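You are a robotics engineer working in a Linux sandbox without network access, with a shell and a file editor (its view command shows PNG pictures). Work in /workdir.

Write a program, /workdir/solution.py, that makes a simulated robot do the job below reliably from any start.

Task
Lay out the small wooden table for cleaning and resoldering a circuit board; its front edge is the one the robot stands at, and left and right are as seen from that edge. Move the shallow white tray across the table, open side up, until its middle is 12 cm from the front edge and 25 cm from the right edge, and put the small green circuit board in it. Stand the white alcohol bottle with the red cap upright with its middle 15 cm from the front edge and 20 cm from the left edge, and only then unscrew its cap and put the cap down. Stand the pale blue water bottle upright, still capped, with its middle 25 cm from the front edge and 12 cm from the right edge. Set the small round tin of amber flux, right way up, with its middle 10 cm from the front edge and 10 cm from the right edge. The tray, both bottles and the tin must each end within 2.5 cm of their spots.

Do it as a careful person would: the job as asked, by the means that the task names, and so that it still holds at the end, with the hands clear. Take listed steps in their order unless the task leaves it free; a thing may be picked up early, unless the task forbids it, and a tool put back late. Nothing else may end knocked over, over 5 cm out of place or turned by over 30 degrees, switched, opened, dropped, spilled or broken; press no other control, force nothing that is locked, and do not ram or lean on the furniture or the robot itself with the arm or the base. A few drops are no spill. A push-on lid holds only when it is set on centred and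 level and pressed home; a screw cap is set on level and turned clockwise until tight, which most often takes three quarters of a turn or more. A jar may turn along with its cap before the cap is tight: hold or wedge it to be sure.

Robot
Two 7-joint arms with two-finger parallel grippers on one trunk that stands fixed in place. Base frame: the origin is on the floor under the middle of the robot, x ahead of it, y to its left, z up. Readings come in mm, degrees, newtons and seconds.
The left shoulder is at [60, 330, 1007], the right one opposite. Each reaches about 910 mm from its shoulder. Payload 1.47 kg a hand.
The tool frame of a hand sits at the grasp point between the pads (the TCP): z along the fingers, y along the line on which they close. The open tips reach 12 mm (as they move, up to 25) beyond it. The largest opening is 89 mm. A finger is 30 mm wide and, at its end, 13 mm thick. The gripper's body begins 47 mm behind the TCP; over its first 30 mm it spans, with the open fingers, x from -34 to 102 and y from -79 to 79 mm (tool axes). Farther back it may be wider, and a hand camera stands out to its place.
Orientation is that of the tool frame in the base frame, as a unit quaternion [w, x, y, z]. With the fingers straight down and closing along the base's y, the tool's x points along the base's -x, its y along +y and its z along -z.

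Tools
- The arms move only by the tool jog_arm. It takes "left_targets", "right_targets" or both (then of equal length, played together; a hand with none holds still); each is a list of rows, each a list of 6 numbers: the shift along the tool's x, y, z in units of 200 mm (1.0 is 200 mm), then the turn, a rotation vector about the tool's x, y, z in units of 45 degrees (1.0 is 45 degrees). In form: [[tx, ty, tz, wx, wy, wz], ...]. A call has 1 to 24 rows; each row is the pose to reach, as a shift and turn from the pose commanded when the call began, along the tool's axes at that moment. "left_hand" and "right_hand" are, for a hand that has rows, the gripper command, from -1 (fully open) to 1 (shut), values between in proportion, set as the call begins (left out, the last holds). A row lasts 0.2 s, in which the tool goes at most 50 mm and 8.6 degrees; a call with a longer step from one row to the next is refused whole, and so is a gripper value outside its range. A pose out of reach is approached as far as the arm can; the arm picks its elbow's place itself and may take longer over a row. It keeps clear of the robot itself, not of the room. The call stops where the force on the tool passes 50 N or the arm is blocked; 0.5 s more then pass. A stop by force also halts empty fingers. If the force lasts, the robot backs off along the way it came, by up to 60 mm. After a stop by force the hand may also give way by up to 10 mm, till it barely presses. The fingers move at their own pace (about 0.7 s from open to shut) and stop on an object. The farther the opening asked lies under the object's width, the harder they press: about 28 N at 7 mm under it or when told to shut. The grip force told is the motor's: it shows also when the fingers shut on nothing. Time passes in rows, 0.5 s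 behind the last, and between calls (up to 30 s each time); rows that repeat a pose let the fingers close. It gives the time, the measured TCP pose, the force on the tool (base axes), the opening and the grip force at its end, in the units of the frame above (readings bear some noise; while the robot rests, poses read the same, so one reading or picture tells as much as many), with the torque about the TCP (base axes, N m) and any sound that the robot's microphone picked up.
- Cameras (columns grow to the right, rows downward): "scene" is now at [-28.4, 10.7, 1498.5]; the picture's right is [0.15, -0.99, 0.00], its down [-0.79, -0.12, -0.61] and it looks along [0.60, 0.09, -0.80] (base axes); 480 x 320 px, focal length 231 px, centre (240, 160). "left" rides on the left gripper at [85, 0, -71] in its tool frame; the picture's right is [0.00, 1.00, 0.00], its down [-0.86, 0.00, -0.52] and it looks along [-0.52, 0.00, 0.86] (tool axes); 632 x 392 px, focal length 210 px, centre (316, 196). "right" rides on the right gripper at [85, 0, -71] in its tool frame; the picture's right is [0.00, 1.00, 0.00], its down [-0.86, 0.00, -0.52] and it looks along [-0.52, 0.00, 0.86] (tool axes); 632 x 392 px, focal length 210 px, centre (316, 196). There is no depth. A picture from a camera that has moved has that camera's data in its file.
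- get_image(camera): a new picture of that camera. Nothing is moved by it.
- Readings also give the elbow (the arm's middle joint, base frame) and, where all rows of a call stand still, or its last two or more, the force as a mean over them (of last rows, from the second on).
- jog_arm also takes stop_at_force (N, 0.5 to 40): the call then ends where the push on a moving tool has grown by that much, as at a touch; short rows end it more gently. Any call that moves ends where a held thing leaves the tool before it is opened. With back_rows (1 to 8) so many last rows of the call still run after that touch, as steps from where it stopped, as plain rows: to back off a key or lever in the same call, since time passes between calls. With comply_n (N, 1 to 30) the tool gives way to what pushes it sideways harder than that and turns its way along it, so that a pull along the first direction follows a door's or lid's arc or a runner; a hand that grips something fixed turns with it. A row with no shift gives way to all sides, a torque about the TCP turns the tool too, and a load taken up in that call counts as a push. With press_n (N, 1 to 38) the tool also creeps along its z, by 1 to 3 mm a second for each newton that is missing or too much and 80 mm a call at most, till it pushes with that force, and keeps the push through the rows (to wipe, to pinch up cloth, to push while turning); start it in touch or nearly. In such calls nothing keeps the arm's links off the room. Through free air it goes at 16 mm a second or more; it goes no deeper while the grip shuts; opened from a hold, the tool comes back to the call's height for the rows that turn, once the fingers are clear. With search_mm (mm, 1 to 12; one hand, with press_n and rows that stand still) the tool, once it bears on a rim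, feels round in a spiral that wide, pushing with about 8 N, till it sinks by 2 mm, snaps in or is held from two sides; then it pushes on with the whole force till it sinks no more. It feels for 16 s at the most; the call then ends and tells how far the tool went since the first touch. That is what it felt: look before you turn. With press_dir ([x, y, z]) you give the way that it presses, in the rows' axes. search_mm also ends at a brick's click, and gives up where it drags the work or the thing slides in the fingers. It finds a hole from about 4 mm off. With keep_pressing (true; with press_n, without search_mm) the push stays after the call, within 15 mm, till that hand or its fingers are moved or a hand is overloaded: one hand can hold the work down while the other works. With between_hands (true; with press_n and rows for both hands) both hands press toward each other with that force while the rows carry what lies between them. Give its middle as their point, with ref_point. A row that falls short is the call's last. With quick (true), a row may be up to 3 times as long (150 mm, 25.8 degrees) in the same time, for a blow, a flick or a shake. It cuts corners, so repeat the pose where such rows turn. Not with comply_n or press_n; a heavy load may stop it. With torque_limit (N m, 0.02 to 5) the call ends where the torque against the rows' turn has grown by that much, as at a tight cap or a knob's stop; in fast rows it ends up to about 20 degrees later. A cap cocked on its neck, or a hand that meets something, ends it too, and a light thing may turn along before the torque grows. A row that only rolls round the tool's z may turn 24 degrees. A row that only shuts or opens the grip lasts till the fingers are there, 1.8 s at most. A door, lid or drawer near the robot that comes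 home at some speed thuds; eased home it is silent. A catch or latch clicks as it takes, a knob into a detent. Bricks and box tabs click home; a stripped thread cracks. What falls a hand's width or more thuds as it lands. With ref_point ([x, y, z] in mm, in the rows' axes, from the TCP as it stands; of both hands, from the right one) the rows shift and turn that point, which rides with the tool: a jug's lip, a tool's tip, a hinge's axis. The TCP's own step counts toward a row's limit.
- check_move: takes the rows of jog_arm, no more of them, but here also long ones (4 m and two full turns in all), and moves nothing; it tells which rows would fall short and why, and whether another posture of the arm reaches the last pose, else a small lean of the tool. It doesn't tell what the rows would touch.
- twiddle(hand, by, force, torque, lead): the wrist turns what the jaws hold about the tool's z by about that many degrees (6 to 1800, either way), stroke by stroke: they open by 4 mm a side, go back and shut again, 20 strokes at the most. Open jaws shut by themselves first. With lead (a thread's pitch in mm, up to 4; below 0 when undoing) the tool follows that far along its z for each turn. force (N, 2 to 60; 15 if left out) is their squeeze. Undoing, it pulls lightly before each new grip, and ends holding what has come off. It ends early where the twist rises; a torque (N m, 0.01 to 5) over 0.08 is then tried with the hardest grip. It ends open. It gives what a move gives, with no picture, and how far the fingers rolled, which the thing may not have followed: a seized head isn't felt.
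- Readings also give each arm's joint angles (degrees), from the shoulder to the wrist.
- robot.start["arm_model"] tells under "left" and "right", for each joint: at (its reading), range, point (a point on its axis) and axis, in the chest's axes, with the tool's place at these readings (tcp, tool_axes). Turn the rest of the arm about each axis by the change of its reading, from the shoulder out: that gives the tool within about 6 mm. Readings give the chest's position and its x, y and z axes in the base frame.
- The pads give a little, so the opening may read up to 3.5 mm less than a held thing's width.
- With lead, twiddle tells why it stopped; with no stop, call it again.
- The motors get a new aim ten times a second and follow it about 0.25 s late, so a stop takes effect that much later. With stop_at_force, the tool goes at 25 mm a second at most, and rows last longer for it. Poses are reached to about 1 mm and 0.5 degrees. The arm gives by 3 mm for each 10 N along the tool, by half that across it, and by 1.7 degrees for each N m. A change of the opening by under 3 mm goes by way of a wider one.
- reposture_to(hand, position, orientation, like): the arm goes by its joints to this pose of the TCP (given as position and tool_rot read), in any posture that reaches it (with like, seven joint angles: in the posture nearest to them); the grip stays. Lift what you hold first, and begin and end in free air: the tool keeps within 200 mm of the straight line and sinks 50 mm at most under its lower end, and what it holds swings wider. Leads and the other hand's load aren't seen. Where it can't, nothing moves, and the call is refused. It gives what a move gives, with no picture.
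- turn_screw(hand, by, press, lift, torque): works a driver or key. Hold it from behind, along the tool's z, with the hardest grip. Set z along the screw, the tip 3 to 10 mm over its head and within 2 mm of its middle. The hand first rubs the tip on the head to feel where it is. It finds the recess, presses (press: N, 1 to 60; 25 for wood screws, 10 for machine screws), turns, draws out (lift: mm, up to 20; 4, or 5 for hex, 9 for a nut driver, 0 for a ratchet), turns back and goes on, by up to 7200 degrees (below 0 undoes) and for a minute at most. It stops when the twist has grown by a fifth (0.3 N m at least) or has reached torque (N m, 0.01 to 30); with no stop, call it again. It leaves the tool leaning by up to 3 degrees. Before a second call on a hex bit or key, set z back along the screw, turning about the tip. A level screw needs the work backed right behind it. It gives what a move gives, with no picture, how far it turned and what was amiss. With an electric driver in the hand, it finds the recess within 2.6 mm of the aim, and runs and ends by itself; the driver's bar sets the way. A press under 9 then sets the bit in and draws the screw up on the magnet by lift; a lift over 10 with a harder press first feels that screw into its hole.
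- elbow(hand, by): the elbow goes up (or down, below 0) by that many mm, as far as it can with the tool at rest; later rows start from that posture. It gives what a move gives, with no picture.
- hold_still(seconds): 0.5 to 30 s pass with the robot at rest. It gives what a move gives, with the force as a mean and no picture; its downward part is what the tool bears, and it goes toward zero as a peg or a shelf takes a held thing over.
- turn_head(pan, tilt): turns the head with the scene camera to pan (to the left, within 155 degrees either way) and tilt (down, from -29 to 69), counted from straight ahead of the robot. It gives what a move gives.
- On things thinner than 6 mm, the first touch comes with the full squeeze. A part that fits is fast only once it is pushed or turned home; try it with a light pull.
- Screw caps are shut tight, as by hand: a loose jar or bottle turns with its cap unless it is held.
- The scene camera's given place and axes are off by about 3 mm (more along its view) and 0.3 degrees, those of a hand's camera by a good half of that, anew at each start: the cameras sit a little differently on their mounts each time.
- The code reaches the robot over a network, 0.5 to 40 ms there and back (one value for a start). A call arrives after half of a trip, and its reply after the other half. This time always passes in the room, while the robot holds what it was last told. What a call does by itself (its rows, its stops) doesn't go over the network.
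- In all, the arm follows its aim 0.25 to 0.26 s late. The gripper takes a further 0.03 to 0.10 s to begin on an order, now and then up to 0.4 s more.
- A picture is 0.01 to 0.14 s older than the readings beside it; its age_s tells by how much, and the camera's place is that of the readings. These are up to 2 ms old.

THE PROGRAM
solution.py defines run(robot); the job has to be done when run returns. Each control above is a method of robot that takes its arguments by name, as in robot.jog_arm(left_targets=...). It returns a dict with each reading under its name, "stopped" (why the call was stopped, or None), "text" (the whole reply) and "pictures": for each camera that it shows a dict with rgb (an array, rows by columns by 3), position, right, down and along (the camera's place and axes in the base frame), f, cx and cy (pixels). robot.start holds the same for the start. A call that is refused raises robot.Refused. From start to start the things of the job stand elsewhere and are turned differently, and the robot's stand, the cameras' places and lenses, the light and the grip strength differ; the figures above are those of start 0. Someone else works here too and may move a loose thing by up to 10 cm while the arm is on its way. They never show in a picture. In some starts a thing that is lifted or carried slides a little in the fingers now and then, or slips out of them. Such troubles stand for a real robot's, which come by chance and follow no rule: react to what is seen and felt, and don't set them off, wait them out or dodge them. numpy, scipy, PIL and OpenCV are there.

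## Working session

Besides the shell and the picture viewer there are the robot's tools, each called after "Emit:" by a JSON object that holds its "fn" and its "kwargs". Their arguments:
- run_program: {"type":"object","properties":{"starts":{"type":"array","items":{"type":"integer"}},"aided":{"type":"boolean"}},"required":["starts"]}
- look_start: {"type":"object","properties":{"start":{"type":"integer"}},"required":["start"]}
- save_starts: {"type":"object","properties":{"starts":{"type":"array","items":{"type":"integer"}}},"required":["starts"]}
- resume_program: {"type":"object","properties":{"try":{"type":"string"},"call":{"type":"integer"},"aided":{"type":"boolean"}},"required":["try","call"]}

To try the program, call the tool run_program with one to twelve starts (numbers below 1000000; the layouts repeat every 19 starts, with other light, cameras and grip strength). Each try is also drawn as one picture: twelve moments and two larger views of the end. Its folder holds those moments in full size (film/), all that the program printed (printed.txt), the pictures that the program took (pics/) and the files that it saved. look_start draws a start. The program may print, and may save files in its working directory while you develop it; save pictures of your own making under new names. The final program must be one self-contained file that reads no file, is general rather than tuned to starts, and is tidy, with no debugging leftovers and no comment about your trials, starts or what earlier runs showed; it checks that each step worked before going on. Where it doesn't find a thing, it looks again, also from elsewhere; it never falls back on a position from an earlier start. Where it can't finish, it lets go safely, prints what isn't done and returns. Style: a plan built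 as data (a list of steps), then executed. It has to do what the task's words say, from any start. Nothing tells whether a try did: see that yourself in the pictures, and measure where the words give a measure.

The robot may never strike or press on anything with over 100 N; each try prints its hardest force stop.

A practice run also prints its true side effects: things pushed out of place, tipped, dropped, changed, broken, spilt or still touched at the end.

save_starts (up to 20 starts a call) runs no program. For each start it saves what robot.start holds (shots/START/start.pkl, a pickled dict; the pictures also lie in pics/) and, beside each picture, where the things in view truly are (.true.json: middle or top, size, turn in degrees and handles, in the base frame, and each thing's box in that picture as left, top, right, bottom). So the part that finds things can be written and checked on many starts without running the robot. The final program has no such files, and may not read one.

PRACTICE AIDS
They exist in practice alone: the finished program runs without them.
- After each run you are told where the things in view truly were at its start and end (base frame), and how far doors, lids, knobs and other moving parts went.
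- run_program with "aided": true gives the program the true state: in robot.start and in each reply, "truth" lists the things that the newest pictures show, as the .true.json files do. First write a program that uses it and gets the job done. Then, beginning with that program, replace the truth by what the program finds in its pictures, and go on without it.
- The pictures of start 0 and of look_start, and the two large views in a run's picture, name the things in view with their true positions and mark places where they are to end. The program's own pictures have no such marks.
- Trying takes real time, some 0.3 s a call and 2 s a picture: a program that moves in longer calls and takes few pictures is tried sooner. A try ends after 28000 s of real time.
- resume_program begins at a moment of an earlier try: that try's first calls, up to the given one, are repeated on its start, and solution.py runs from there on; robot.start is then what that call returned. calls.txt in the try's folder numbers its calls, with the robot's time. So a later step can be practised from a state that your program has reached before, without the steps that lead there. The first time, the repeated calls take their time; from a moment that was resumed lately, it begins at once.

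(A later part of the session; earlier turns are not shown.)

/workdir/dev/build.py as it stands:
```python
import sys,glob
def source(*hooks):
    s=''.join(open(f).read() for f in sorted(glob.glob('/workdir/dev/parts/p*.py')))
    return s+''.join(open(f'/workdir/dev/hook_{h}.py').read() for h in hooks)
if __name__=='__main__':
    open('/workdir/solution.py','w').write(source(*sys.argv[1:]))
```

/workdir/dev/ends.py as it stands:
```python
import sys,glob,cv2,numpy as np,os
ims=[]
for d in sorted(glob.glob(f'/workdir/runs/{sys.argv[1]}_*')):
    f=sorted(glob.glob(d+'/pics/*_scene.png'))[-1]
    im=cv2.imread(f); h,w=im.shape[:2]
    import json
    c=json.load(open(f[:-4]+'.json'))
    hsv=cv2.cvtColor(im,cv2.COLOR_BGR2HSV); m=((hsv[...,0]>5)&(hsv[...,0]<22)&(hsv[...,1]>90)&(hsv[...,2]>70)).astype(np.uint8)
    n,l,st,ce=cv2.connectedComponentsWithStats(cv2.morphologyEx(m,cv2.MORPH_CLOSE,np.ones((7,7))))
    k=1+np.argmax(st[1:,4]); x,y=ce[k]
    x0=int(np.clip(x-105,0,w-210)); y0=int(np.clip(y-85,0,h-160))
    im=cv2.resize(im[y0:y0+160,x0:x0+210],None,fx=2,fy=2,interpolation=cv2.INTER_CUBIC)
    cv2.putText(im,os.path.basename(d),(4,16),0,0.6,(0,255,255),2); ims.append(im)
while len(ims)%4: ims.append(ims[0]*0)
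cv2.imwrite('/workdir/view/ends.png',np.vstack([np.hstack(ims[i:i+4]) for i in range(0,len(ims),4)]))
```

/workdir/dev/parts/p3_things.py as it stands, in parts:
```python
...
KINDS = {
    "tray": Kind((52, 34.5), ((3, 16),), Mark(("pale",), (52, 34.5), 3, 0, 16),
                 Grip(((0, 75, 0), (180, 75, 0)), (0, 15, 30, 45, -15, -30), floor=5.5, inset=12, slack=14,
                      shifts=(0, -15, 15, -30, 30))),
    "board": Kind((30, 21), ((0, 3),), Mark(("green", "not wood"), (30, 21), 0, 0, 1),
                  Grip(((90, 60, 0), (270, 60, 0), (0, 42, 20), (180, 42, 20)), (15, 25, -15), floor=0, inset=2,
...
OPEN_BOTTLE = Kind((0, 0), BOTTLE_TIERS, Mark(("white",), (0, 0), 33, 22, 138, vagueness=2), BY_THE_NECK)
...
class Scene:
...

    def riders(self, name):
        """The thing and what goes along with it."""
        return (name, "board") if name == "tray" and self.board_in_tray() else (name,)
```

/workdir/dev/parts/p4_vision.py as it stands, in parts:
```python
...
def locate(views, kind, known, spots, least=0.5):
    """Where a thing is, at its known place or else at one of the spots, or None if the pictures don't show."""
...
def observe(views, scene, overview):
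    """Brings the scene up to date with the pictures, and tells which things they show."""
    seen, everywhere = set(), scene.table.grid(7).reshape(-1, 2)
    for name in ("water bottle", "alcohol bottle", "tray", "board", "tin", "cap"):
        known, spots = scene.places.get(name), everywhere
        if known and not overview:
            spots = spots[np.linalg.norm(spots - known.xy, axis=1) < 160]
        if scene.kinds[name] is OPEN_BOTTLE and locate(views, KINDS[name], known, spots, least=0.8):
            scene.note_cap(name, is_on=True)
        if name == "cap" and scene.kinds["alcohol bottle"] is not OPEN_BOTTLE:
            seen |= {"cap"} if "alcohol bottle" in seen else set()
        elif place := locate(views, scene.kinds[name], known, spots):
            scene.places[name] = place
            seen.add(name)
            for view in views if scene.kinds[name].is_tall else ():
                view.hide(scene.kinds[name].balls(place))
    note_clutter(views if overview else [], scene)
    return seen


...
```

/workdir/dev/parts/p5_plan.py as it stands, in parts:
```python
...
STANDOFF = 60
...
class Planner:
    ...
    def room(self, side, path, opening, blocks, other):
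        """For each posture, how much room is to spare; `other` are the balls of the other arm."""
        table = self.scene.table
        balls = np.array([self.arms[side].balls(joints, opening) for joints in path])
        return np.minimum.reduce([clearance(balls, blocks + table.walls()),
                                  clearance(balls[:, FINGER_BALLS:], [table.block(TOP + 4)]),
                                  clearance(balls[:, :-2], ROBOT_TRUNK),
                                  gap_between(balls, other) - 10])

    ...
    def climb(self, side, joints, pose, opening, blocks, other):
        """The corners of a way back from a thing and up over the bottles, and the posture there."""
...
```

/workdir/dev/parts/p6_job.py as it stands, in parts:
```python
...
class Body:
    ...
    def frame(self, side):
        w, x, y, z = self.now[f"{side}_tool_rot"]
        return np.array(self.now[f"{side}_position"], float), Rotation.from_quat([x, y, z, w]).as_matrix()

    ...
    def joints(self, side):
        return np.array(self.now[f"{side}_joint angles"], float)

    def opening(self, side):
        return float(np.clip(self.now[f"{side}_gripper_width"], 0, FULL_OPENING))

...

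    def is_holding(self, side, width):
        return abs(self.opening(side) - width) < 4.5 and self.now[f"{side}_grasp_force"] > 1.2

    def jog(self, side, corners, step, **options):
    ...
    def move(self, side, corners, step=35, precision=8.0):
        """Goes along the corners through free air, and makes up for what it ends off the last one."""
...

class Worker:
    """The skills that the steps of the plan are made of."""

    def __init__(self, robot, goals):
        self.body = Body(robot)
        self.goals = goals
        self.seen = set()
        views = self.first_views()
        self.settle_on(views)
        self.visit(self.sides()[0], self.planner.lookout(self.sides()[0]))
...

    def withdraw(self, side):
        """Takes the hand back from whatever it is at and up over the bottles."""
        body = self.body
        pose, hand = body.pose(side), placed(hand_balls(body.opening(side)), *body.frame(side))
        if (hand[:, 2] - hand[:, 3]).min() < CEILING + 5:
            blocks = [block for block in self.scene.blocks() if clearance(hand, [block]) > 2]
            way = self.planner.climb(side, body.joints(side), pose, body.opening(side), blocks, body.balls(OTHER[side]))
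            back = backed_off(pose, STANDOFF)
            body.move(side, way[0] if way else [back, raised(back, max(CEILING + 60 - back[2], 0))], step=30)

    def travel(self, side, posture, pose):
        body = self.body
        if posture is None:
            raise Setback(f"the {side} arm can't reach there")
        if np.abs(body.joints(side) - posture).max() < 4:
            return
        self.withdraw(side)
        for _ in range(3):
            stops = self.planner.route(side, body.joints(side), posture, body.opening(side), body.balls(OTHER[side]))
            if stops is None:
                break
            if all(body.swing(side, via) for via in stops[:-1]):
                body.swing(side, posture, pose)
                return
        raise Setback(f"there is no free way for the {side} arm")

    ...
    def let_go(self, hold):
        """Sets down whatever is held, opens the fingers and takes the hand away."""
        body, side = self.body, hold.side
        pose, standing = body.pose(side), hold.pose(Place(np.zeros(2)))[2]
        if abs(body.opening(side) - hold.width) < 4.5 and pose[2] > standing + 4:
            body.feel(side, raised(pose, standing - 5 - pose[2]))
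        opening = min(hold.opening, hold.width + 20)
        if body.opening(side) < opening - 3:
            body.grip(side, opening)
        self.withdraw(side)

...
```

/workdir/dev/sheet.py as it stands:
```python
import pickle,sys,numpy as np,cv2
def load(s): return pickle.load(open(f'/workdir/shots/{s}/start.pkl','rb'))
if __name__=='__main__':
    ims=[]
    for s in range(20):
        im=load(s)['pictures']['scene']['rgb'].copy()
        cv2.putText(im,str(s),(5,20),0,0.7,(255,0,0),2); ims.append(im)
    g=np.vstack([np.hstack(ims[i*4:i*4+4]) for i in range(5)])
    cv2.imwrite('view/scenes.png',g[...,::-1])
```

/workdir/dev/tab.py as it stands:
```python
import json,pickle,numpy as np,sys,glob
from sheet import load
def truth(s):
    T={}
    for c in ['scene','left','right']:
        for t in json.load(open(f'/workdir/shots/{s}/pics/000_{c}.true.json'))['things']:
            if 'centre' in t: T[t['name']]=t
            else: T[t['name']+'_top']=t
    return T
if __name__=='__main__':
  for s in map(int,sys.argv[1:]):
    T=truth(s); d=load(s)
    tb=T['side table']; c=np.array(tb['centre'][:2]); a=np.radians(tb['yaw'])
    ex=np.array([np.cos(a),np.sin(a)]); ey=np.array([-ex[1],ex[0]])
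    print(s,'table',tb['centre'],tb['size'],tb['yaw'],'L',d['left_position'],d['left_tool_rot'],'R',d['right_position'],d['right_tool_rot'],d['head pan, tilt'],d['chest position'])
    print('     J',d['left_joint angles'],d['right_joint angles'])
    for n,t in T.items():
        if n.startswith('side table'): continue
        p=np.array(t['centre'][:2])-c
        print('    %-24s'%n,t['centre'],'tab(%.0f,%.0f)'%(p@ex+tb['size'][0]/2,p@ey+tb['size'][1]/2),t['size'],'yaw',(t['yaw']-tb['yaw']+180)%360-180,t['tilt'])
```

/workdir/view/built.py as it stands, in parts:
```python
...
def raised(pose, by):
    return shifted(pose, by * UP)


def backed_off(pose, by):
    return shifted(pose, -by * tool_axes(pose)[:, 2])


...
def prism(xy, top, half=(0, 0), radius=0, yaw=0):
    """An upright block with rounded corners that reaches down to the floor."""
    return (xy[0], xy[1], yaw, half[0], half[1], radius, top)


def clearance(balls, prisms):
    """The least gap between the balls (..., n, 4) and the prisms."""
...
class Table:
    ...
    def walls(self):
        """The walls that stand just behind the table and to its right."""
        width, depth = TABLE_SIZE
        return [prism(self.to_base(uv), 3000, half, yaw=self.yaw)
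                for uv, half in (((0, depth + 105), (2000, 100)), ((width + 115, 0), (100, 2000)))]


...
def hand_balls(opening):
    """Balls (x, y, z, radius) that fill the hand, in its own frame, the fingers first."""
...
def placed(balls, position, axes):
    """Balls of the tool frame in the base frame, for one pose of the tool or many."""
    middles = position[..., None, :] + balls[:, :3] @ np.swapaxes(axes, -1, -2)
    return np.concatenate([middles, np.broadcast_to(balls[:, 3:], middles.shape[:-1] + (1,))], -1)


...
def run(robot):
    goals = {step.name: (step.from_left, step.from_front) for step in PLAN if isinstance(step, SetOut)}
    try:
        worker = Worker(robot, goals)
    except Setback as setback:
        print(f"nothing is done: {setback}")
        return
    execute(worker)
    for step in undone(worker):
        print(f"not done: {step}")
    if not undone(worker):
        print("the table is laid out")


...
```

```bash
cd /workdir; grep -h -A6 "press_n.*_hand\|_hand.*press_n" runs/030*/trace.txt runs/029*/trace.txt | grep -o "w[0-9.]* g[0-9.]*" | awk '{g=substr($2,2)+0; w=substr($1,2)+0; if ((w>56&&w<64)||(w>38&&w<46)) print g}' | sort -n | awk '{a[NR]=$1} END{print NR,a[1],a[2],a[3],a[4],a[int(NR/10)],a[int(NR/2)],a[NR]}'; grep -h "_hand" runs/030*/trace.txt | grep -o " g0\.[0-9]*" | sort | uniq -c
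python3 - <<'E'
p='dev/parts/p5_plan.py'; s=open(p).read()
old='''        table = self.scene.table
        balls = np.array([self.arms[side].balls(joints, opening) for joints in path])
        return np.minimum.reduce([clearance(balls, blocks + table.walls()),
'''
new='''        table, far_shoulder = self.scene.table, prism(self.arms[OTHER[side]].shoulder, 1120, radius=160)
        balls = np.array([self.arms[side].balls(joints, opening) for joints in path])
        return np.minimum.reduce([clearance(balls, [*blocks, *table.walls(), far_shoulder]),
'''
assert old in s; s=s.replace(old,new); open(p,'w').write(s)
p='dev/parts/p6_job.py'; s=open(p).read()
a=s.index('    def withdraw('); b=s.index('    def travel(')
s=s[:a]+'''    def withdraw(self, side):
        """Takes the hand back from whatever it is at and up over the bottles, or else straight up."""
        body = self.body
        pose, hand = body.pose(side), placed(hand_balls(body.opening(side)), *body.frame(side))
        if (hand[:, 2] - hand[:, 3]).min() > CEILING + 5:
            return
        blocks = [block for block in self.scene.blocks() if clearance(hand, [block]) > 2]
        way = self.planner.climb(side, body.joints(side), pose, body.opening(side), blocks, body.balls(OTHER[side]))
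        back = backed_off(pose, STANDOFF)
        try:
            body.move(side, way[0] if way else [back, aloft(back)], step=30)
        except Setback:
            body.move(side, [aloft(body.pose(side))], step=30)

'''+s[b:]
s=s.replace('''class Worker:
''','''def aloft(pose):
    return raised(pose, max(CEILING + 60 - pose[2], 0))


class Worker:
''')
open(p,'w').write(s)
E
```

```text
126 0.1 0.1 0.2 2.7 3.1 4.4 6.6
     95  g0.0
     91  g0.1
     13  g0.2
```

```bash
cd /workdir; python3 - <<'E'
p='dev/parts/p6_job.py'; s=open(p).read()
old='''    def is_holding(self, side, width):
        return abs(self.opening(side) - width) < 4.5 and self.now[f"{side}_grasp_force"] > 1.2
'''
new='''    def is_gripping(self, side):
        return self.now[f"{side}_grasp_force"] > 1.2

    def is_holding(self, side, width):
        return self.is_gripping(side) and abs(self.opening(side) - width) < 4.5
'''
assert old in s; s=s.replace(old,new)
old="        if abs(body.opening(side) - hold.width) < 4.5 and pose[2] > standing + 4:\n"
assert old in s; s=s.replace(old,"        if body.is_gripping(side) and pose[2] > standing + 4:\n")
open(p,'w').write(s)
E
grep -h "TRANSFER\|UNSCREW\|SET_AS" runs/031_start0/trace.txt runs/031_start4/trace.txt runs/031_start9/trace.txt; grep -n "" runs/031_start0/trace.txt | sed -n '/FOOLED water/,/TRANSFER tin/p' | cut -c1-200; python3 dev/ends.py 031
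```

```text
TRANSFER tray left turn180 w75 lean0 shift0 [390.  120.    0.   44.9] cpu 20.0
TRANSFER tray right turn180 w75 lean0 shift0 [390.  120.    0.   44.9] cpu 25.1
TRANSFER board right turn270 w60 lean15 shift0 [392.7 121.7   3.  178.4] cpu 33.4
TRANSFER board right turn270 w60 lean15 shift0 [395.1 119.6   3.  179. ] cpu 38.4
TRANSFER alcohol bottle left turn345 w35 lean0 shift0 [200.  150.    0.   44.9] cpu 45.5
UNSCREW alcohol bottle right turn90 w69 lean85 shift0 left turn255 w35 lean0 shift0 cpu 50.9
TRANSFER alcohol bottle right turn45 w26 lean0 shift0 [170.  135.    0.   44.9] cpu 59.3
TRANSFER water bottle left turn0 w35 lean75 shift0 [520.  250.    0.   44.9] cpu 65.6
TRANSFER water bottle right turn15 w35 lean75 shift0 [520.  250.    0.   44.9] cpu 70.1
TRANSFER water bottle right turn30 w35 lean75 shift0 [520.  250.    0.   44.9] cpu 74.8
TRANSFER water bottle right turn0 w35 lean75 shift0 [520.  250.    0.   44.9] cpu 80.6
SET_ASIDE tin [412.4  -5.2] cpu 92.2
TRANSFER tin left turn240 w50 lean-30 shift0 [ 70.  230.    0.   44.9] cpu 92.9
TRANSFER tin right turn60 w50 lean0 shift0 [540.  100.    0.   44.9] cpu 102.3
TRANSFER tray left turn180 w75 lean15 shift0 [390.  120.    0.   45.1] cpu 18.7
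TRANSFER tray left turn180 w75 lean15 shift0 [390.  120.    0.   45.1] cpu 24.3
TRANSFER board right turn270 w60 lean15 shift0 [ 392.4  119.1    3.  -179.8] cpu 32.7
TRANSFER board right turn270 w60 lean15 shift0 [ 395.9  118.4    3.  -179.6] cpu 37.4
TRANSFER alcohol bottle left turn345 w35 lean0 shift0 [200.  150.    0.   45.1] cpu 44.6
TRANSFER alcohol bottle left turn330 w35 lean0 shift0 [200.  150.    0.   45.1] cpu 50.1
UNSCREW alcohol bottle left turn15 w69 lean85 shift0 right turn330 w35 lean0 shift0 cpu 55.4
TRANSFER alcohol bottle left turn330 w26 lean0 shift0 [170.  135.    0.   45.1] cpu 64.9
TRANSFER water bottle right turn15 w35 lean75 shift0 [520.  250.    0.   45.1] cpu 70.6
TRANSFER tin right turn15 w50 lean45 shift0 [540.  100.    0.   45.1] cpu 79.4
TRANSFER tin right turn345 w50 lean45 shift0 [540.  100.    0.   45.1] cpu 83.5
TRANSFER tin right turn330 w50 lean45 shift0 [540.  100.    0.   45.1] cpu 89.3
TRANSFER tray left turn180 w75 lean0 shift0 [390.  120.    0.   44.9] cpu 17.1
TRANSFER tray left turn180 w75 lean0 shift0 [390.  120.    0.   44.9] cpu 21.4
TRANSFER board right turn90 w60 lean15 shift0 [ 392.4  120.1    3.  -179.8] cpu 28.2
TRANSFER board right turn0 w42 lean15 shift0 [ 392.4  120.2    3.  -179.2] cpu 32.0
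TRANSFER alcohol bottle left turn0 w35 lean0 shift0 [200.  150.    0.   44.9] cpu 39.1
TRANSFER alcohol bottle left turn0 w35 lean0 shift0 [200.  150.    0.   44.9] cpu 42.6
UNSCREW alcohol bottle left turn30 w69 lean85 shift0 right turn345 w35 lean0 shift0 cpu 48.7
TRANSFER alcohol bottle right turn45 w26 lean0 shift0 [170.  135.    0.   44.9] cpu 67.2
TRANSFER water bottle right turn30 w35 lean75 shift0 [520.  250.    0.   44.9] cpu 74.3
TRANSFER water bottle left turn30 w35 lean75 shift0 [520.  250.    0.   44.9] cpu 78.7
TRANSFER tin left turn285 w50 lean30 shift0 [540.  100.    0.   44.9] cpu 88.7
TRANSFER tin right turn330 w50 lean15 shift0 [540.  100.    0.   44.9] cpu 98.9
TRANSFER tin left turn75 w50 lean-30 shift0 [540.  100.    0.   44.9] cpu 107.1
132:FOOLED water bottle [493.9 339.9] [450.4 388.1]
133:TRANSFER water bottle left turn0 w35 lean75 shift0 [520.  250.    0.   44.9] cpu 65.6
134:   239.0 reposture R [ 470.5 -284.   400.2   67.4   35.1] J[-40, -43, -3, 131, 30, 77, -68] w45.7 g0.1 F[0.8, 0.0, -0.1] dq=3.4 
135:   242.6 reposture L [165.5 473.5 323.6  48.   44.8] J[14, 1, -11, 117, 21, 18, -6] w54.8 g0.0 F[0.2, -0.4, 0.3] dq=14.7 
136:   244.9 reposture L [399.6 338.4 249.5  44.9  75.1] J[77, 62, -74, 102, -12, -16, 72] w54.8 g0.0 F[-0.4, 0.0, -0.1] dq=3.2 
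137:   246.6 jog_arm   L [399.8 337.7 249.7  44.8  75.1] J[77, 62, -74, 102, -12, -16, 72] w66.8 g0.0 F[0.1, 0.1, -0.6] {'left_hand': -0.51} 
138:   look#32 rsl | tra [391, 125] d5 e5 | boa [393, 125] d5 e4 | tin [186, 70] d8= e6 | alc [170, 133] d7= e4 | wat - | cap [198, 286] d7 | clutter 3 cpu 0.4
139:set the water bottle on its spot: the water bottle is not where it was
140:SURVEY {'tray'} cpu 67.5
141:   250.7 reposture L [167.2 470.8 322.8  47.   45.1] J[31, 1, -28, 117, 25, 18, -9] w66.8 g0.1 F[-0.6, 0.1, 0.5] dq=2.4 
142:   253.0 reposture L [-213.6  376.1  400.1   29.9   35.3] J[-51, -44, -1, 131, 32, 78, -69] w66.8 g0.0 F[0.2, -0.1, 0.0] dq=0.3 
143:   255.8 reposture R [297.3 176.1 379.9  77.4  34.8] J[20, -2, 12, 104, 1, 42, -1] w45.7 g0.0 F[-1.1, -0.9, -0.7] dq=12.5 
144:   look#33 slr | tra [399, 121] d5 e7 | boa [401, 120] d6 e7 | tin [186, 70] d8 e6 | alc [170, 133] d7= e4 | wat [493, 340] d3 e2 | cap [202, 282] d3 | clutter 3 cpu 0.6
145:TRANSFER water bottle right turn15 w35 lean75 shift0 [520.  250.    0.   44.9] cpu 70.1
146:   260.8 reposture R [457.9 277.7 249.7  59.8  75. ] J[49, 40, -32, 106, 5, -34, 17] w45.7 g0.0 F[0.4, -0.1, 0.2] dq=2.7 
147:   261.7 jog_arm   R [457.9 277.7 249.7  59.8  75. ] J[49, 40, -32, 106, 5, -34, 17] w66.7 g0.1 F[-0.5, -0.9, 0.2] {'right_hand': -0.51} 
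148:   look#34 lsr | tra [396, 118] d8 e5 | boa [399, 118] d8 e6 | tin [186, 70] d8 e6 | alc [170, 133] d7= e4 | wat [490, 338] d2 e2 | cap [202, 282] d3= | clutter 3 cpu 0.4
149:   263.8 jog_arm   R [454.1 277.6 198.4  59.7  75.1] J[48, 46, -31, 105, 7, -39, 18] w66.7 g0.0 F[0.3, -0.6, 0.3]  
150:   look#35 sr | tra - | boa - | tin [186, 70] d8 e6 | alc [170, 133] d7= e4 | wat [491, 338] d2 e1 | cap [202, 282] d3= | clutter 3 cpu 0.2
151:   266.6 jog_arm   R [425.5 226.4 247.5  59.8  75. ] J[56, 31, -34, 120, 9, -40, 12] w66.7 g0.1 F[-0.8, 0.2, -0.1]  
152:set the water bottle on its spot: there is no free way for the water bottle
153:SURVEY {'tray'} cpu 72.6
154:   269.1 reposture R [296.5 176.  380.7  77.3  34.9] J[43, -2, -10, 104, -1, 42, 0] w66.7 g0.0 F[0.6, 0.8, 0.2] dq=10.6 
155:   look#36 slr | tra [396, 120] d4 e4 | boa [398, 119] d4 e4 | tin [186, 70] d8 e6 | alc [170, 133] d7= e4 | wat [491, 338] d2= e1 | cap [202, 282] d3 | clutter 3 cpu 0.6
156:TRANSFER water bottle right turn30 w35 lean75 shift0 [520.  250.    0.   44.9] cpu 74.8
157:   273.3 reposture R [472.1 270.  249.8  75.1  74.7] J[-14, 42, 42, 106, -5, -32, -24] w66.7 g0.0 F[-0.4, 0.8, 0.6] dq=1.2 
158:   274.0 jog_arm   R [472.4 269.9 249.5  75.   74.8] J[-14, 42, 41, 106, -5, -32, -24] w66.7 g0.1 F[1.1, -0.5, 0.0] {'right_hand': -0.51} 
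159:   look#37 lsr | tra [399, 120] d6 e7 | boa [401, 120] d6 e7 | tin [186, 70] d8 e6 | alc [170, 133] d7= e4 | wat [491, 338] d2 e1 | cap [202, 282] d3= | clutter 3 cpu 0.4
160:   276.4 jog_arm   R [472.3 270.6 195.7  74.4  75.3] J[-12, 49, 39, 105, -7, -38, -26] w66.7 g0.1 F[0.5, -0.5, 0.1]  
161:   look#38 sr | tra [399, 120] d6= e7 | boa [401, 120] d6= e7 | tin [186, 70] d8 e6 | alc [170, 133] d7= e4 | wat [491, 338] d2 e1 | cap [202, 282] d3= | clutter 3 cpu 0.4
162:   279.2 jog_arm   R [456.  214.6 250.9  74.4  74.9] J[-21, 34, 44, 120, -8, -38, -19] w66.7 g0.1 F[-0.3, 0.6, -0.7]  
163:set the water bottle on its spot: there is no free way for the water bottle
164:SURVEY {'tray'} cpu 77.6
165:   281.5 reposture R [296.1 176.  380.6  77.1  35. ] J[16, -2, 17, 105, 0, 42, 0] w66.7 g0.1 F[0.1, -0.4, -1.2] dq=16.8 
166:   look#39 slr | tra [396, 120] d4 e4 | boa [398, 119] d4 e4 | tin [186, 70] d8 e6 | alc [170, 133] d7= e4 | wat [491, 338] d2= e1 | cap [202, 282] d3 | clutter 3 cpu 0.6
167:TRANSFER water bottle right turn0 w35 lean75 shift0 [520.  250.    0.   44.9] cpu 80.6
168:   286.3 reposture R [464.3 271.4 352.6  50.6  64.4] J[54, 26, -38, 99, -9, -3, 38] w66.7 g0.0 F[0.3, -0.2, 1.4] dq=0.7 
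169:   287.7 reposture R [440.8 288.3 249.6  44.6  75.2] J[79, 62, -75, 102, -12, -15, 72] w66.7 g0.0 F[-0.1, -0.3, 1.2] dq=5.0 
170:   288.4 jog_arm   R [440.3 288.4 249.5  44.8  75. ] J[79, 62, -75, 102, -12, -15, 72] w66.7 g0.1 F[0.8, -0.4, 0.4] {'right_hand': -0.51} 
171:   look#40 lsr | tra [396, 120] d4= e4 | boa [398, 119] d4= e4 | tin [186, 70] d8= e6 | alc [170, 133] d7= e4 | wat [490, 338] d2 e2 | cap [202, 282] d3= | clutter 3 cpu 0.2
172:   290.4 jog_arm   R [440.2 287.5 197.7  45.1  74.9] J[78, 70, -74, 103, -7, -19, 74] w66.7 g0.0 F[-0.5, 1.2, 0.6]  
173:   look#41 sr | tra - | boa - | tin - | alc - | wat [491, 338] d2 e1 | cap [202, 282] d3= | clutter 3 cpu 0.1
174:   292.3 jog_arm   R [465.6 313.9 185.6  44.6  74.9] J[71, 73, -71, 93, -6, -16, 74] w66.7 g0.1 F[-0.1, 0.1, 0.2]  
175:   look#42 sr | tra - | boa - | tin - | alc - | wat [490, 339] d2 e2 | cap [202, 282] d3= | clutter 3 cpu 0.2
176:   294.3 jog_arm   R [480.7 330.  180.6  45.1  74.9] J[66, 74, -69, 87, -6, -15, 74] w66.7 g0.0 F[1.5, 0.0, -0.2] {'stop_at_force': 3} 
177:   295.4 jog_arm   R [481.5 329.5 180.4  44.9  75.3] J[66, 74, -70, 87, -6, -15, 74] w35.0 g28.0 F[0.5, -1.2, -0.2] {'right_hand': 0.48} 
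178:   296.7 jog_arm   R [481.5 329.4 201.   44.9  74.7] J[66, 70, -68, 87, -8, -14, 72] w35.0 g27.9 F[-0.2, 0.4, -4.5]  
179:   298.6 jog_arm   R [512.1 240.5 201.8  60.1  74.9] J[60, 65, -70, 104, -21, -48, 71] w35.0 g28.5 F[-0.2, 0.7, -5.0]  
180:   look#43 sr | tra - | boa - | tin [186, 70] d8= e6 | alc [170, 133] d7= e4 | wat [518, 252] d5 e3 | cap [202, 282] d3= | clutter 3 cpu 0.1
181:   300.0 jog_arm   R [515.1 237.3 201.6  60.   74.8] J[59, 65, -70, 104, -21, -48, 71] w35.0 g28.3 F[0.0, -0.9, -3.9]  
182:   301.8 jog_arm   R [515.  237.3 180.3  60.   75.3] J[59, 67, -68, 104, -17, -50, 69] w35.0 g28.3 F[0.3, -0.1, -2.6] {'stop_at_force': 3} stopped in row 2 (right hand): the force on the tool chan
183:   302.7 jog_arm   R [515.1 237.3 180.   60.   75.3] J[59, 67, -68, 104, -17, -50, 69] w54.6 g0.0 F[0.3, 0.1, 0.1] {'right_hand': -0.24} 
184:   304.2 jog_arm   R [486.1 186.6 250.6  60.   75.2] J[70, 55, -77, 119, -26, -52, 68] w54.6 g0.1 F[-0.2, 0.7, -0.4]  
185:   look#44 sr | tra - | boa - | tin [186, 70] d8= e6 | alc [170, 133] d7= e4 | wat [521, 249] d2 e1 | cap [202, 282] d3= | clutter 3 cpu 0.2
186:SET_ASIDE tin [412.4  -5.2] cpu 92.2
187:TRANSFER tin left turn240 w50 lean-30 shift0 [ 70.  230.    0.   44.9] cpu 92.9
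```

View /workdir/view/ends.png

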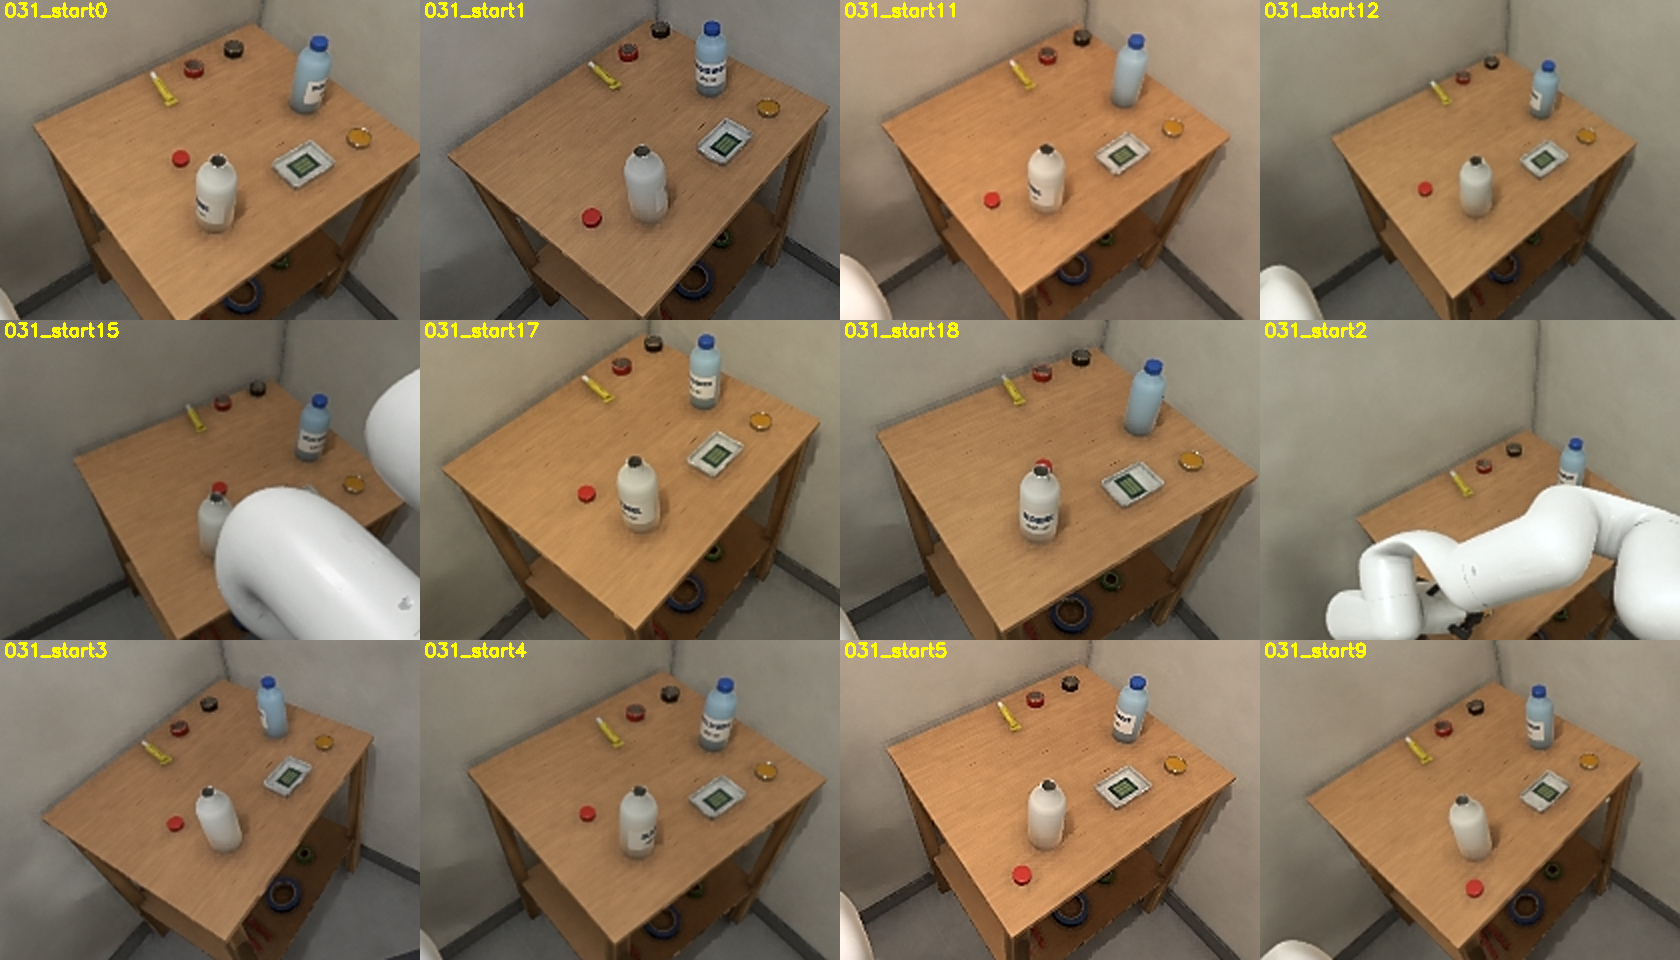

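```bash
cd /workdir; python3 - <<'E'
p='dev/parts/p3_things.py'; s=open(p).read()
old='''    def riders(self, name):'''
new='''    def cap_was_seen_down(self):
        return "cap" in self.places and np.isfinite(self.places["cap"].doubt)

    def riders(self, name):'''
assert old in s; s=s.replace(old,new); open(p,'w').write(s)
p='dev/parts/p4_vision.py'; s=open(p).read()
old='''        if scene.kinds[name] is OPEN_BOTTLE and locate(views, KINDS[name], known, spots, least=0.8):
'''
new='''        may_be_capped = scene.kinds[name] is OPEN_BOTTLE and not scene.cap_was_seen_down()
        if may_be_capped and locate(views, KINDS[name], known, spots, least=0.8):
'''
assert old in s; s=s.replace(old,new); open(p,'w').write(s)
E
export OMP_NUM_THREADS=1 OPENBLAS_NUM_THREADS=1; (timeout 560 python3 dev/mock.py 0 1 2 3 4 5 6 7 8 > view/m1.txt 2>&1 &  timeout 560 python3 dev/mock.py 9 10 11 12 13 14 15 16 17 18 > view/m2.txt 2>&1; wait); cat view/m1.txt view/m2.txt | sed 's/ cpu [0-9.]*$//; s/\[.*\]//; s/ shift0//g; s/TRANSFER //; s/ bottle//; s/ w[0-9][0-9]//g; s/UNSCREW alcohol/U/; s/the table is laid out/OK/' | tr -s ' ' | tr '\n' ';' | sed 's/==/\n==/g'
```

```text
== start 0 sim 156 s, cpu 11 s, repostures 15; tray right turn0 lean0 ; board right turn90 lean15 ; alcohol left turn345 lean0 ; U right turn90 lean85 left turn255 lean0; water right turn15 lean45 ; tin right turn0 lean45 ; OK;
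== start 1 sim 166 s, cpu 10 s, repostures 18; tray left turn0 lean15 ; board right turn270 lean15 ; alcohol left turn330 lean0 ; U left turn15 lean85 right turn330 lean0; water right turn15 lean45 ; tin right turn60 lean0 ; OK;
== start 2 sim 164 s, cpu 13 s, repostures 17; tray left turn0 lean15 ; board right turn90 lean15 ; alcohol left turn345 lean0 ; U right turn90 lean85 left turn255 lean0; water right turn45 lean45 ; tin right turn30 lean15 ; OK;
== start 3 sim 156 s, cpu 10 s, repostures 15; tray right turn0 lean0 ; board right turn270 lean15 ; alcohol left turn345 lean0 ; U right turn90 lean85 left turn270 lean0; water right turn15 lean45 ; tin right turn60 lean15 ; OK;
== start 4 sim 166 s, cpu 12 s, repostures 18; tray left turn0 lean15 ; board right turn270 lean15 ; alcohol left turn345 lean0 ; U left turn15 lean85 right turn330 lean0; water right turn15 lean60 ; tin right turn30 lean15 ; OK;
== start 5 sim 161 s, cpu 12 s, repostures 15; tray right turn0 lean0 ; board right turn270 lean15 ; alcohol left turn345 lean0 ; U right turn90 lean85 left turn255 lean0; water right turn30 lean45 ; tin right turn60 lean0 ; OK;
== start 6 sim 158 s, cpu 10 s, repostures 17; tray left turn0 lean0 ; board right turn90 lean15 ; alcohol left turn330 lean0 ; U right turn90 lean85 left turn255 lean0; water right turn15 lean45 ; tin right turn60 lean0 ; OK;
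== start 7 sim 168 s, cpu 13 s, repostures 17; tray right turn0 lean0 shift30 ; SET_ASIDE alcohol ; alcohol right turn30 lean0 ; board right turn90 lean15 ; alcohol left turn330 lean0 ; U left turn15 lean85 right turn330 lean0; water right turn15 lean45 ; tin right turn30 lean15 ; OK;
== start 8 sim 155 s, cpu 10 s, repostures 16; tray right turn0 lean0 ; board right turn90 lean15 ; alcohol left turn345 lean0 ; U right turn90 lean85 left turn255 lean0; water right turn15 lean60 ; tin right turn60 lean0 ; OK;
== start 9 sim 167 s, cpu 8 s, repostures 18; tray left turn0 lean0 ; board right turn180 lean15 ; alcohol left turn0 lean0 ; U right turn90 lean85 left turn270 lean0; water left turn345 lean45 ; tin right turn75 lean0 ; OK;
== start 10 sim 163 s, cpu 11 s, repostures 17; tray left turn0 lean15 ; board right turn90 lean15 ; alcohol left turn345 lean0 ; U right turn90 lean85 left turn255 lean0; water right turn30 lean45 ; tin right turn60 lean0 ; OK;
== start 11 sim 157 s, cpu 11 s, repostures 16; tray right turn0 lean0 ; board right turn270 lean15 ; alcohol left turn345 lean0 ; U right turn90 lean85 left turn255 lean0; water right turn15 lean60 ; tin right turn30 lean0 ; OK;
== start 12 sim 163 s, cpu 13 s, repostures 15; tray right turn180 lean15 shift-30 ; board right turn270 lean15 ; alcohol left turn345 lean0 ; U right turn90 lean85 left turn255 lean0; water right turn45 lean45 ; tin right turn60 lean0 ; OK;
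== start 13 sim 163 s, cpu 15 s, repostures 17; tray left turn0 lean15 shift-15 ; board right turn90 lean15 ; alcohol left turn345 lean0 ; U right turn90 lean85 left turn255 lean0; water right turn30 lean30 ; tin right turn75 lean0 ; OK;
== start 14 sim 156 s, cpu 10 s, repostures 15; tray right turn0 lean0 ; board right turn90 lean15 ; alcohol left turn345 lean0 ; U right turn90 lean85 left turn255 lean0; water right turn30 lean45 ; tin right turn60 lean0 ; OK;
== start 15 sim 159 s, cpu 26 s, repostures 15; tray right turn0 lean0 ; board right turn270 lean-15 ; alcohol right turn15 lean0 ; U left turn240 lean85 right turn300 lean0; water right turn315 lean30 ; tin right turn15 lean0 ; OK;
== start 16 sim 156 s, cpu 13 s, repostures 15; tray left turn0 lean15 ; board left turn270 lean-15 ; alcohol left turn345 lean0 ; U right turn90 lean85 left turn255 lean0; water right turn30 lean30 ; tin right turn60 lean15 ; OK;
== start 17 sim 158 s, cpu 8 s, repostures 16; tray right turn0 lean0 ; board right turn90 lean15 ; alcohol left turn330 lean0 ; U left turn15 lean85 right turn330 lean0; water right turn15 lean60 ; tin right turn30 lean15 ; OK;
== start 18 sim 163 s, cpu 7 s, repostures 17; tray left turn0 lean15 ; board left turn0 lean-15 ; alcohol left turn345 lean0 ; U right turn90 lean85 left turn270 lean0; water left turn345 lean60 ; tin right turn60 lean15 ; OK;
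```

```bash
cd /workdir; grep -h "TRANSFER\|UNSCREW\|SET_AS\|^[a-z]" runs/030_start64/trace.txt; grep -l SET_ASIDE runs/02[4-9]*/trace.txt runs/030*/trace.txt; export OMP_NUM_THREADS=1; python3 dev/mock.py 7 -v | sed -n '1,40p' | cut -c1-150; grep -n "" runs/030_start64/trace.txt | sed -n '1,22p' | cut -c1-200
```

```text
TRANSFER tray right turn180 w75 lean0 shift30 [390. 120.   0.  45.] cpu 21.1
set the tray on its spot: there is no room to take the tray
TRANSFER tray right turn0 w75 lean15 shift-30 [390. 120.   0.  45.] cpu 29.9
SET_ASIDE alcohol bottle [444.7 -91.4] [ 628.  -150.2] cpu 36.9
TRANSFER alcohol bottle right turn30 w35 lean0 shift0 [240. 200.   0.  45.] cpu 37.6
TRANSFER board right turn270 w60 lean15 shift0 [ 393.1  116.7    3.  -179. ] cpu 44.7
put the board in the tray: the right arm was stopped in row 7 (right hand): the held thing left the tool; the commanded pose is now the measured one
TRANSFER board right turn180 w42 lean15 shift0 [ 393.9  119.7    3.  -179.3] cpu 53.2
TRANSFER alcohol bottle left turn330 w35 lean0 shift0 [200. 150.   0.  45.] cpu 61.3
UNSCREW alcohol bottle left turn15 w69 lean85 shift0 right turn330 w35 lean0 shift0 cpu 67.3
TRANSFER water bottle right turn15 w35 lean45 shift0 [520. 250.   0.  45.] cpu 75.6
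TRANSFER tin right turn30 w50 lean15 shift0 [540. 100.   0.  45.] cpu 84.0
the table is laid out
runs/030_start64/trace.txt
     2.4 reposture L [-257.3  372.1  400.    28.5   35. ] J[-49, -43, -1, 131, 32, 78, -69] w88.9 g0.0 F0 dq=0.0 
     5.7 reposture R [285.9 164.6 379.6  73.5  35. ] J[29, -1, 0, 105, 0, 42, 0] w88.9 g0.0 F0 dq=0.0 
TRANSFER tray right turn0 w75 lean0 shift30 [390. 120.   0.  45.] cpu 2.3
     7.9 reposture R [280.7 216.4 221.3   0.    0. ] J[30, 38, 0, 61, 0, 81, 75] w88.9 g0.0 F0 dq=0.0 
     8.6 jog_arm   R [280.7 216.4 221.3   0.    0. ] J[30, 38, 0, 61, 0, 81, 75] w88.9 g0.0 F0 {'right_hand': -1.0} 
     9.9 jog_arm   R [280.6 216.1  82.9   0.   -0. ] J[30, 42, 0, 77, 0, 61, 75] w88.9 g0.0 F0  
    10.8 jog_arm   R [280.7 216.3  44.8   0.   -0. ] J[30, 45, 0, 79, 0, 56, 75] w88.9 g0.0 F0  
    12.2 jog_arm   R [280.7 216.3  22.8   0.   -0. ] J[30, 47, 0, 79, 0, 54, 75] w88.9 g0.0 F0 {'stop_at_force': 3} 
    12.9 jog_arm   R [280.7 216.3  22.8   0.   -0. ] J[30, 47, 0, 79, 0, 54, 75] w75.0 g20.0 F0 {'right_hand': -0.42} 
    14.0 jog_arm   R [280.7 216.3  46.8   0.   -0. ] J[30, 45, 0, 79, 0, 57, 75] w75.0 g20.0 F0  
    16.1 jog_arm   R [419.9 119.9  46.8  -0.   -0. ] J[17, 38, -2, 91, 1, 51, 59] w75.0 g20.0 F0  
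    17.8 jog_arm   R [419.9 119.9  17.8  -0.   -0. ] J[17, 40, -2, 92, 1, 48, 59] w75.0 g20.0 F0 {'stop_at_force': 3} 
    18.5 jog_arm   R [419.9 119.9  17.8  -0.   -0. ] J[17, 40, -2, 92, 1, 48, 59] w88.9 g0.0 F0 {'right_hand': -1.0} 
    20.6 jog_arm   R [419.8 119.6 221.4  -0.    0. ] J[17, 28, -2, 77, 1, 75, 60] w88.9 g0.0 F0  
SET_ASIDE alcohol bottle [446. -92.] [ 629.2 -148.6] cpu 3.8
TRANSFER alcohol bottle right turn30 w35 lean0 shift0 [220. 200.   0.  45.] cpu 4.1
    22.5 reposture R [219.5 121.1 245.7  75.    0. ] J[34, 13, 0, 95, 0, 73, 4] w88.9 g0.0 F0 dq=0.0 
    23.2 jog_arm   R [219.5 121.1 245.7  75.    0. ] J[34, 13, 0, 95, 0, 73, 4] w69.0 g20.0 F0 {'right_hand': -0.51} 
    23.9 jog_arm   R [219.5 121.1 245.7  75.    0. ] J[34, 13, 0, 95, 0, 73, 4] w69.0 g20.0 F0  
    24.8 jog_arm   R [219.6 121.5 207.7  75.   -0. ] J[34, 14, 0, 99, 0, 67, 4] w69.0 g20.0 F0  
    26.2 jog_arm   R [219.7 122.  185.6  75.   -0. ] J[34, 15, 0, 102, 0, 63, 4] w69.0 g20.0 F0 {'stop_at_force': 3} 
    26.9 jog_arm   R [219.7 122.  185.6  75.   -0. ] J[34, 15, 0, 102, 0, 63, 4] w35.0 g20.0 F0 {'right_hand': 0.48} 
    27.8 jog_arm   R [219.6 121.6 205.6  75.   -0. ] J[34, 14, 0, 100, 0, 66, 4] w35.0 g20.0 F0  
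    29.5 jog_arm   R [220.  199.9 205.6  75.    0. ] J[35, 30, 0, 76, 0, 74, 5] w35.0 g20.0 F0  
    31.0 jog_arm   R [220.  199.9 180.6  75.   -0. ] J[35, 31, 0, 79, 0, 70, 5] w35.0 g20.0 F0 {'stop_at_force': 3} 
    31.7 jog_arm   R [220.  199.9 180.6  75.   -0. ] J[35, 31, 0, 79, 0, 70, 5] w55.0 g0.0 F0 {'right_hand': -0.24} 
    32.8 jog_arm   R [219.9 199.5 240.6  75.    0. ] J[35, 30, 0, 71, 0, 79, 5] w55.0 g0.0 F0  
TRANSFER board right turn90 w60 lean15 shift0 [389.9 119.9   3.   -0. ] cpu 5.5
    34.8 reposture R [222.7  21.3 229.5 106.   15. ] J[24, -14, 3, 132, 12, 50, -40] w55.0 g0.0 F0 dq=0.0 
    35.5 jog_arm   R [222.7  21.3 229.5 106.   15. ] J[24, -14, 3, 132, 12, 50, -40] w71.0 g0.0 F0 {'right_hand': -0.6} 
    37.0 jog_arm   R [222.7  21.8  82.  106.   15. ] J[26, 1, 4, 143, 19, 24, -48] w71.0 g0.0 F0  
    37.9 jog_arm   R [220.   31.1  45.2 106.   15. ] J[27, 8, 5, 142, 22, 18, -50] w71.0 g0.0 F0  
    39.6 jog_arm   R [217.9  38.7  16.3 106.   15. ] J[26, 14, 6, 141, 25, 13, -53] w71.0 g0.0 F0 {'stop_at_force': 3} 
    40.7 jog_arm   R [217.9  38.7  16.3 106.   15. ] J[26, 14, 6, 141, 25, 13, -53] w71.0 g0.0 F0 {'press_n': 4} 
    42.2 jog_arm   R [217.9  38.7  16.3 106.   15. ] J[26, 14, 6, 141, 25, 13, -53] w60.0 g20.0 F0 {'right_hand': -0.28, 'press_n': 4} 
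    43.5 jog_arm   R [218.5  36.7  54.  106.   15. ] J[27, 7, 4, 141, 21, 20, -49] w60.0 g20.0 F0  
    45.8 jog_arm   R [389.9 126.4  54.   90.   15. ] J[20, 29, -3, 109, 17, 30, -42] w60.0 g20.0 F0  
    47.7 jog_arm   R [389.9 126.3  19.   90.   15. ] J[19, 33, -2, 109, 19, 26, -44] w60.0 g20.0 F0 {'stop_at_force': 3} 
    48.4 jog_arm   R [389.9 126.3  19.   90.   15. ] J[19, 33, -2, 109, 19, 26, -44] w71.0 g0.0 F0 {'right_hand': -0.6} 
    50.5 jog_arm   R [389.8 110.6 229.4  90.   15. ] J[20, 13, -6, 102, 11, 53, -36] w71.0 g0.0 F0  
1:     9.9 reposture L [-255.7  372.7  399.6   28.7   35.1] J[-50, -43, 0, 131, 32, 79, -69] w88.8 g0.1 F[0.2, 1.1, 1.0] dq=0.8 
2:    13.2 reposture R [286.6 165.6 379.9  73.4  34.9] J[42, -2, -14, 104, -1, 42, 1] w88.5 g0.0 F[-0.5, 0.2, -0.5] dq=13.8 
3:   look#0  | tra [252, 218] d5 | boa [221, 31] d2 | tin [62, 134] d3 | alc [220, 122] d2 | wat [559, 262] d11 | cap - | clutter 3 cpu 2.4
4:   look#0 slr | tra [254, 216] d3 | boa [221, 31] d2= | tin [62, 134] d3= | alc [222, 122] d2 | wat [557, 260] d4 | cap - | clutter 3 cpu 0.5
5:TRANSFER tray right turn180 w75 lean0 shift30 [390. 120.   0.  45.] cpu 21.1
6:    27.9 reposture R [284.6 216.9 221.5   0.7   0.1] J[32, 38, -3, 61, 2, 81, 74] w88.5 g0.1 F[0.1, 0.4, 0.3] dq=2.9 
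7:    28.6 jog_arm   R [284.2 216.8 221.7   0.9   0.1] J[32, 38, -3, 61, 2, 81, 73] w88.5 g0.0 F[-0.5, 0.2, 0.7] {'right_hand': -1.0} 
8:   look#1 lsr | tra [252, 216] d2 | boa [221, 31] d2= | tin [64, 132] d3 | alc [222, 122] d2= | wat - | cap - | clutter 3 cpu 0.5
9:    31.7 jog_arm   R [282.6 218.4  80.9   0.4   0. ] J[30, 43, 0, 76, 0, 61, 75] w88.5 g0.1 F[0.0, 0.5, 0.3]  
10:   look#2 sr | tra [251, 216] d2 | boa [221, 31] d2= | tin [64, 132] d3= | alc [222, 122] d2= | wat - | cap - | clutter 3 cpu 0.3
11:    34.7 jog_arm   R [283.2 214.8 222.1   0.4  -0.1] J[30, 37, 0, 63, 0, 80, 74] w88.5 g0.1 F[-0.8, 0.0, 0.9]  
12:set the tray on its spot: there is no room to take the tray
13:SURVEY {'tray'} cpu 23.9
14:    36.9 reposture R [286.4 166.4 379.2  73.4  35. ] J[24, -1, 4, 105, 0, 42, 0] w88.5 g0.1 F[0.7, 1.2, -0.5] dq=4.2 
15:   look#3 slr | tra [254, 216] d3 | boa [221, 31] d2= | tin [63, 132] d4 | alc [222, 121] d3 | wat [557, 260] d4 | cap - | clutter 3 cpu 0.5
16:TRANSFER tray right turn0 w75 lean15 shift-30 [390. 120.   0.  45.] cpu 29.9
17:    45.9 reposture R [ 298.5  216.3  223.9 -179.8   14.9] J[22, 47, 4, 46, 11, 92, -111] w88.5 g0.0 F[0.3, -0.2, 0.2] dq=0.7 
18:    46.6 jog_arm   R [298.6 216.2 223.7 180.   15. ] J[22, 47, 4, 46, 11, 92, -110] w88.5 g0.1 F[-0.7, -0.2, -0.1] {'right_hand': -1.0} 
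19:   look#4 lsr | tra [253, 217] d2 | boa [221, 31] d2= | tin [63, 132] d4 | alc [222, 123] d2 | wat [557, 260] d4= | cap - | clutter 3 cpu 0.4
20:    49.6 jog_arm   R [ 299.2  216.8   80.1 -179.3   15.1] J[21, 49, 5, 66, 11, 71, -115] w88.5 g0.1 F[0.0, -0.1, -0.1]  
21:   look#5 sr | tra [253, 218] d2 | boa [221, 31] d2= | tin [63, 132] d4= | alc [222, 123] d2= | wat - | cap - | clutter 3 cpu 0.2
22:    52.5 jog_arm   R [ 287.   218.3   48.6 -179.8   14.7] J[22, 50, 5, 70, 11, 66, -114] w88.5 g0.1 F[-0.2, 0.0, 0.6]  
```

```bash
cd /workdir; python3 dev/build.py trace; python3 -c "import ast;ast.parse(open('solution.py').read())"
```

```text
(no output)
```

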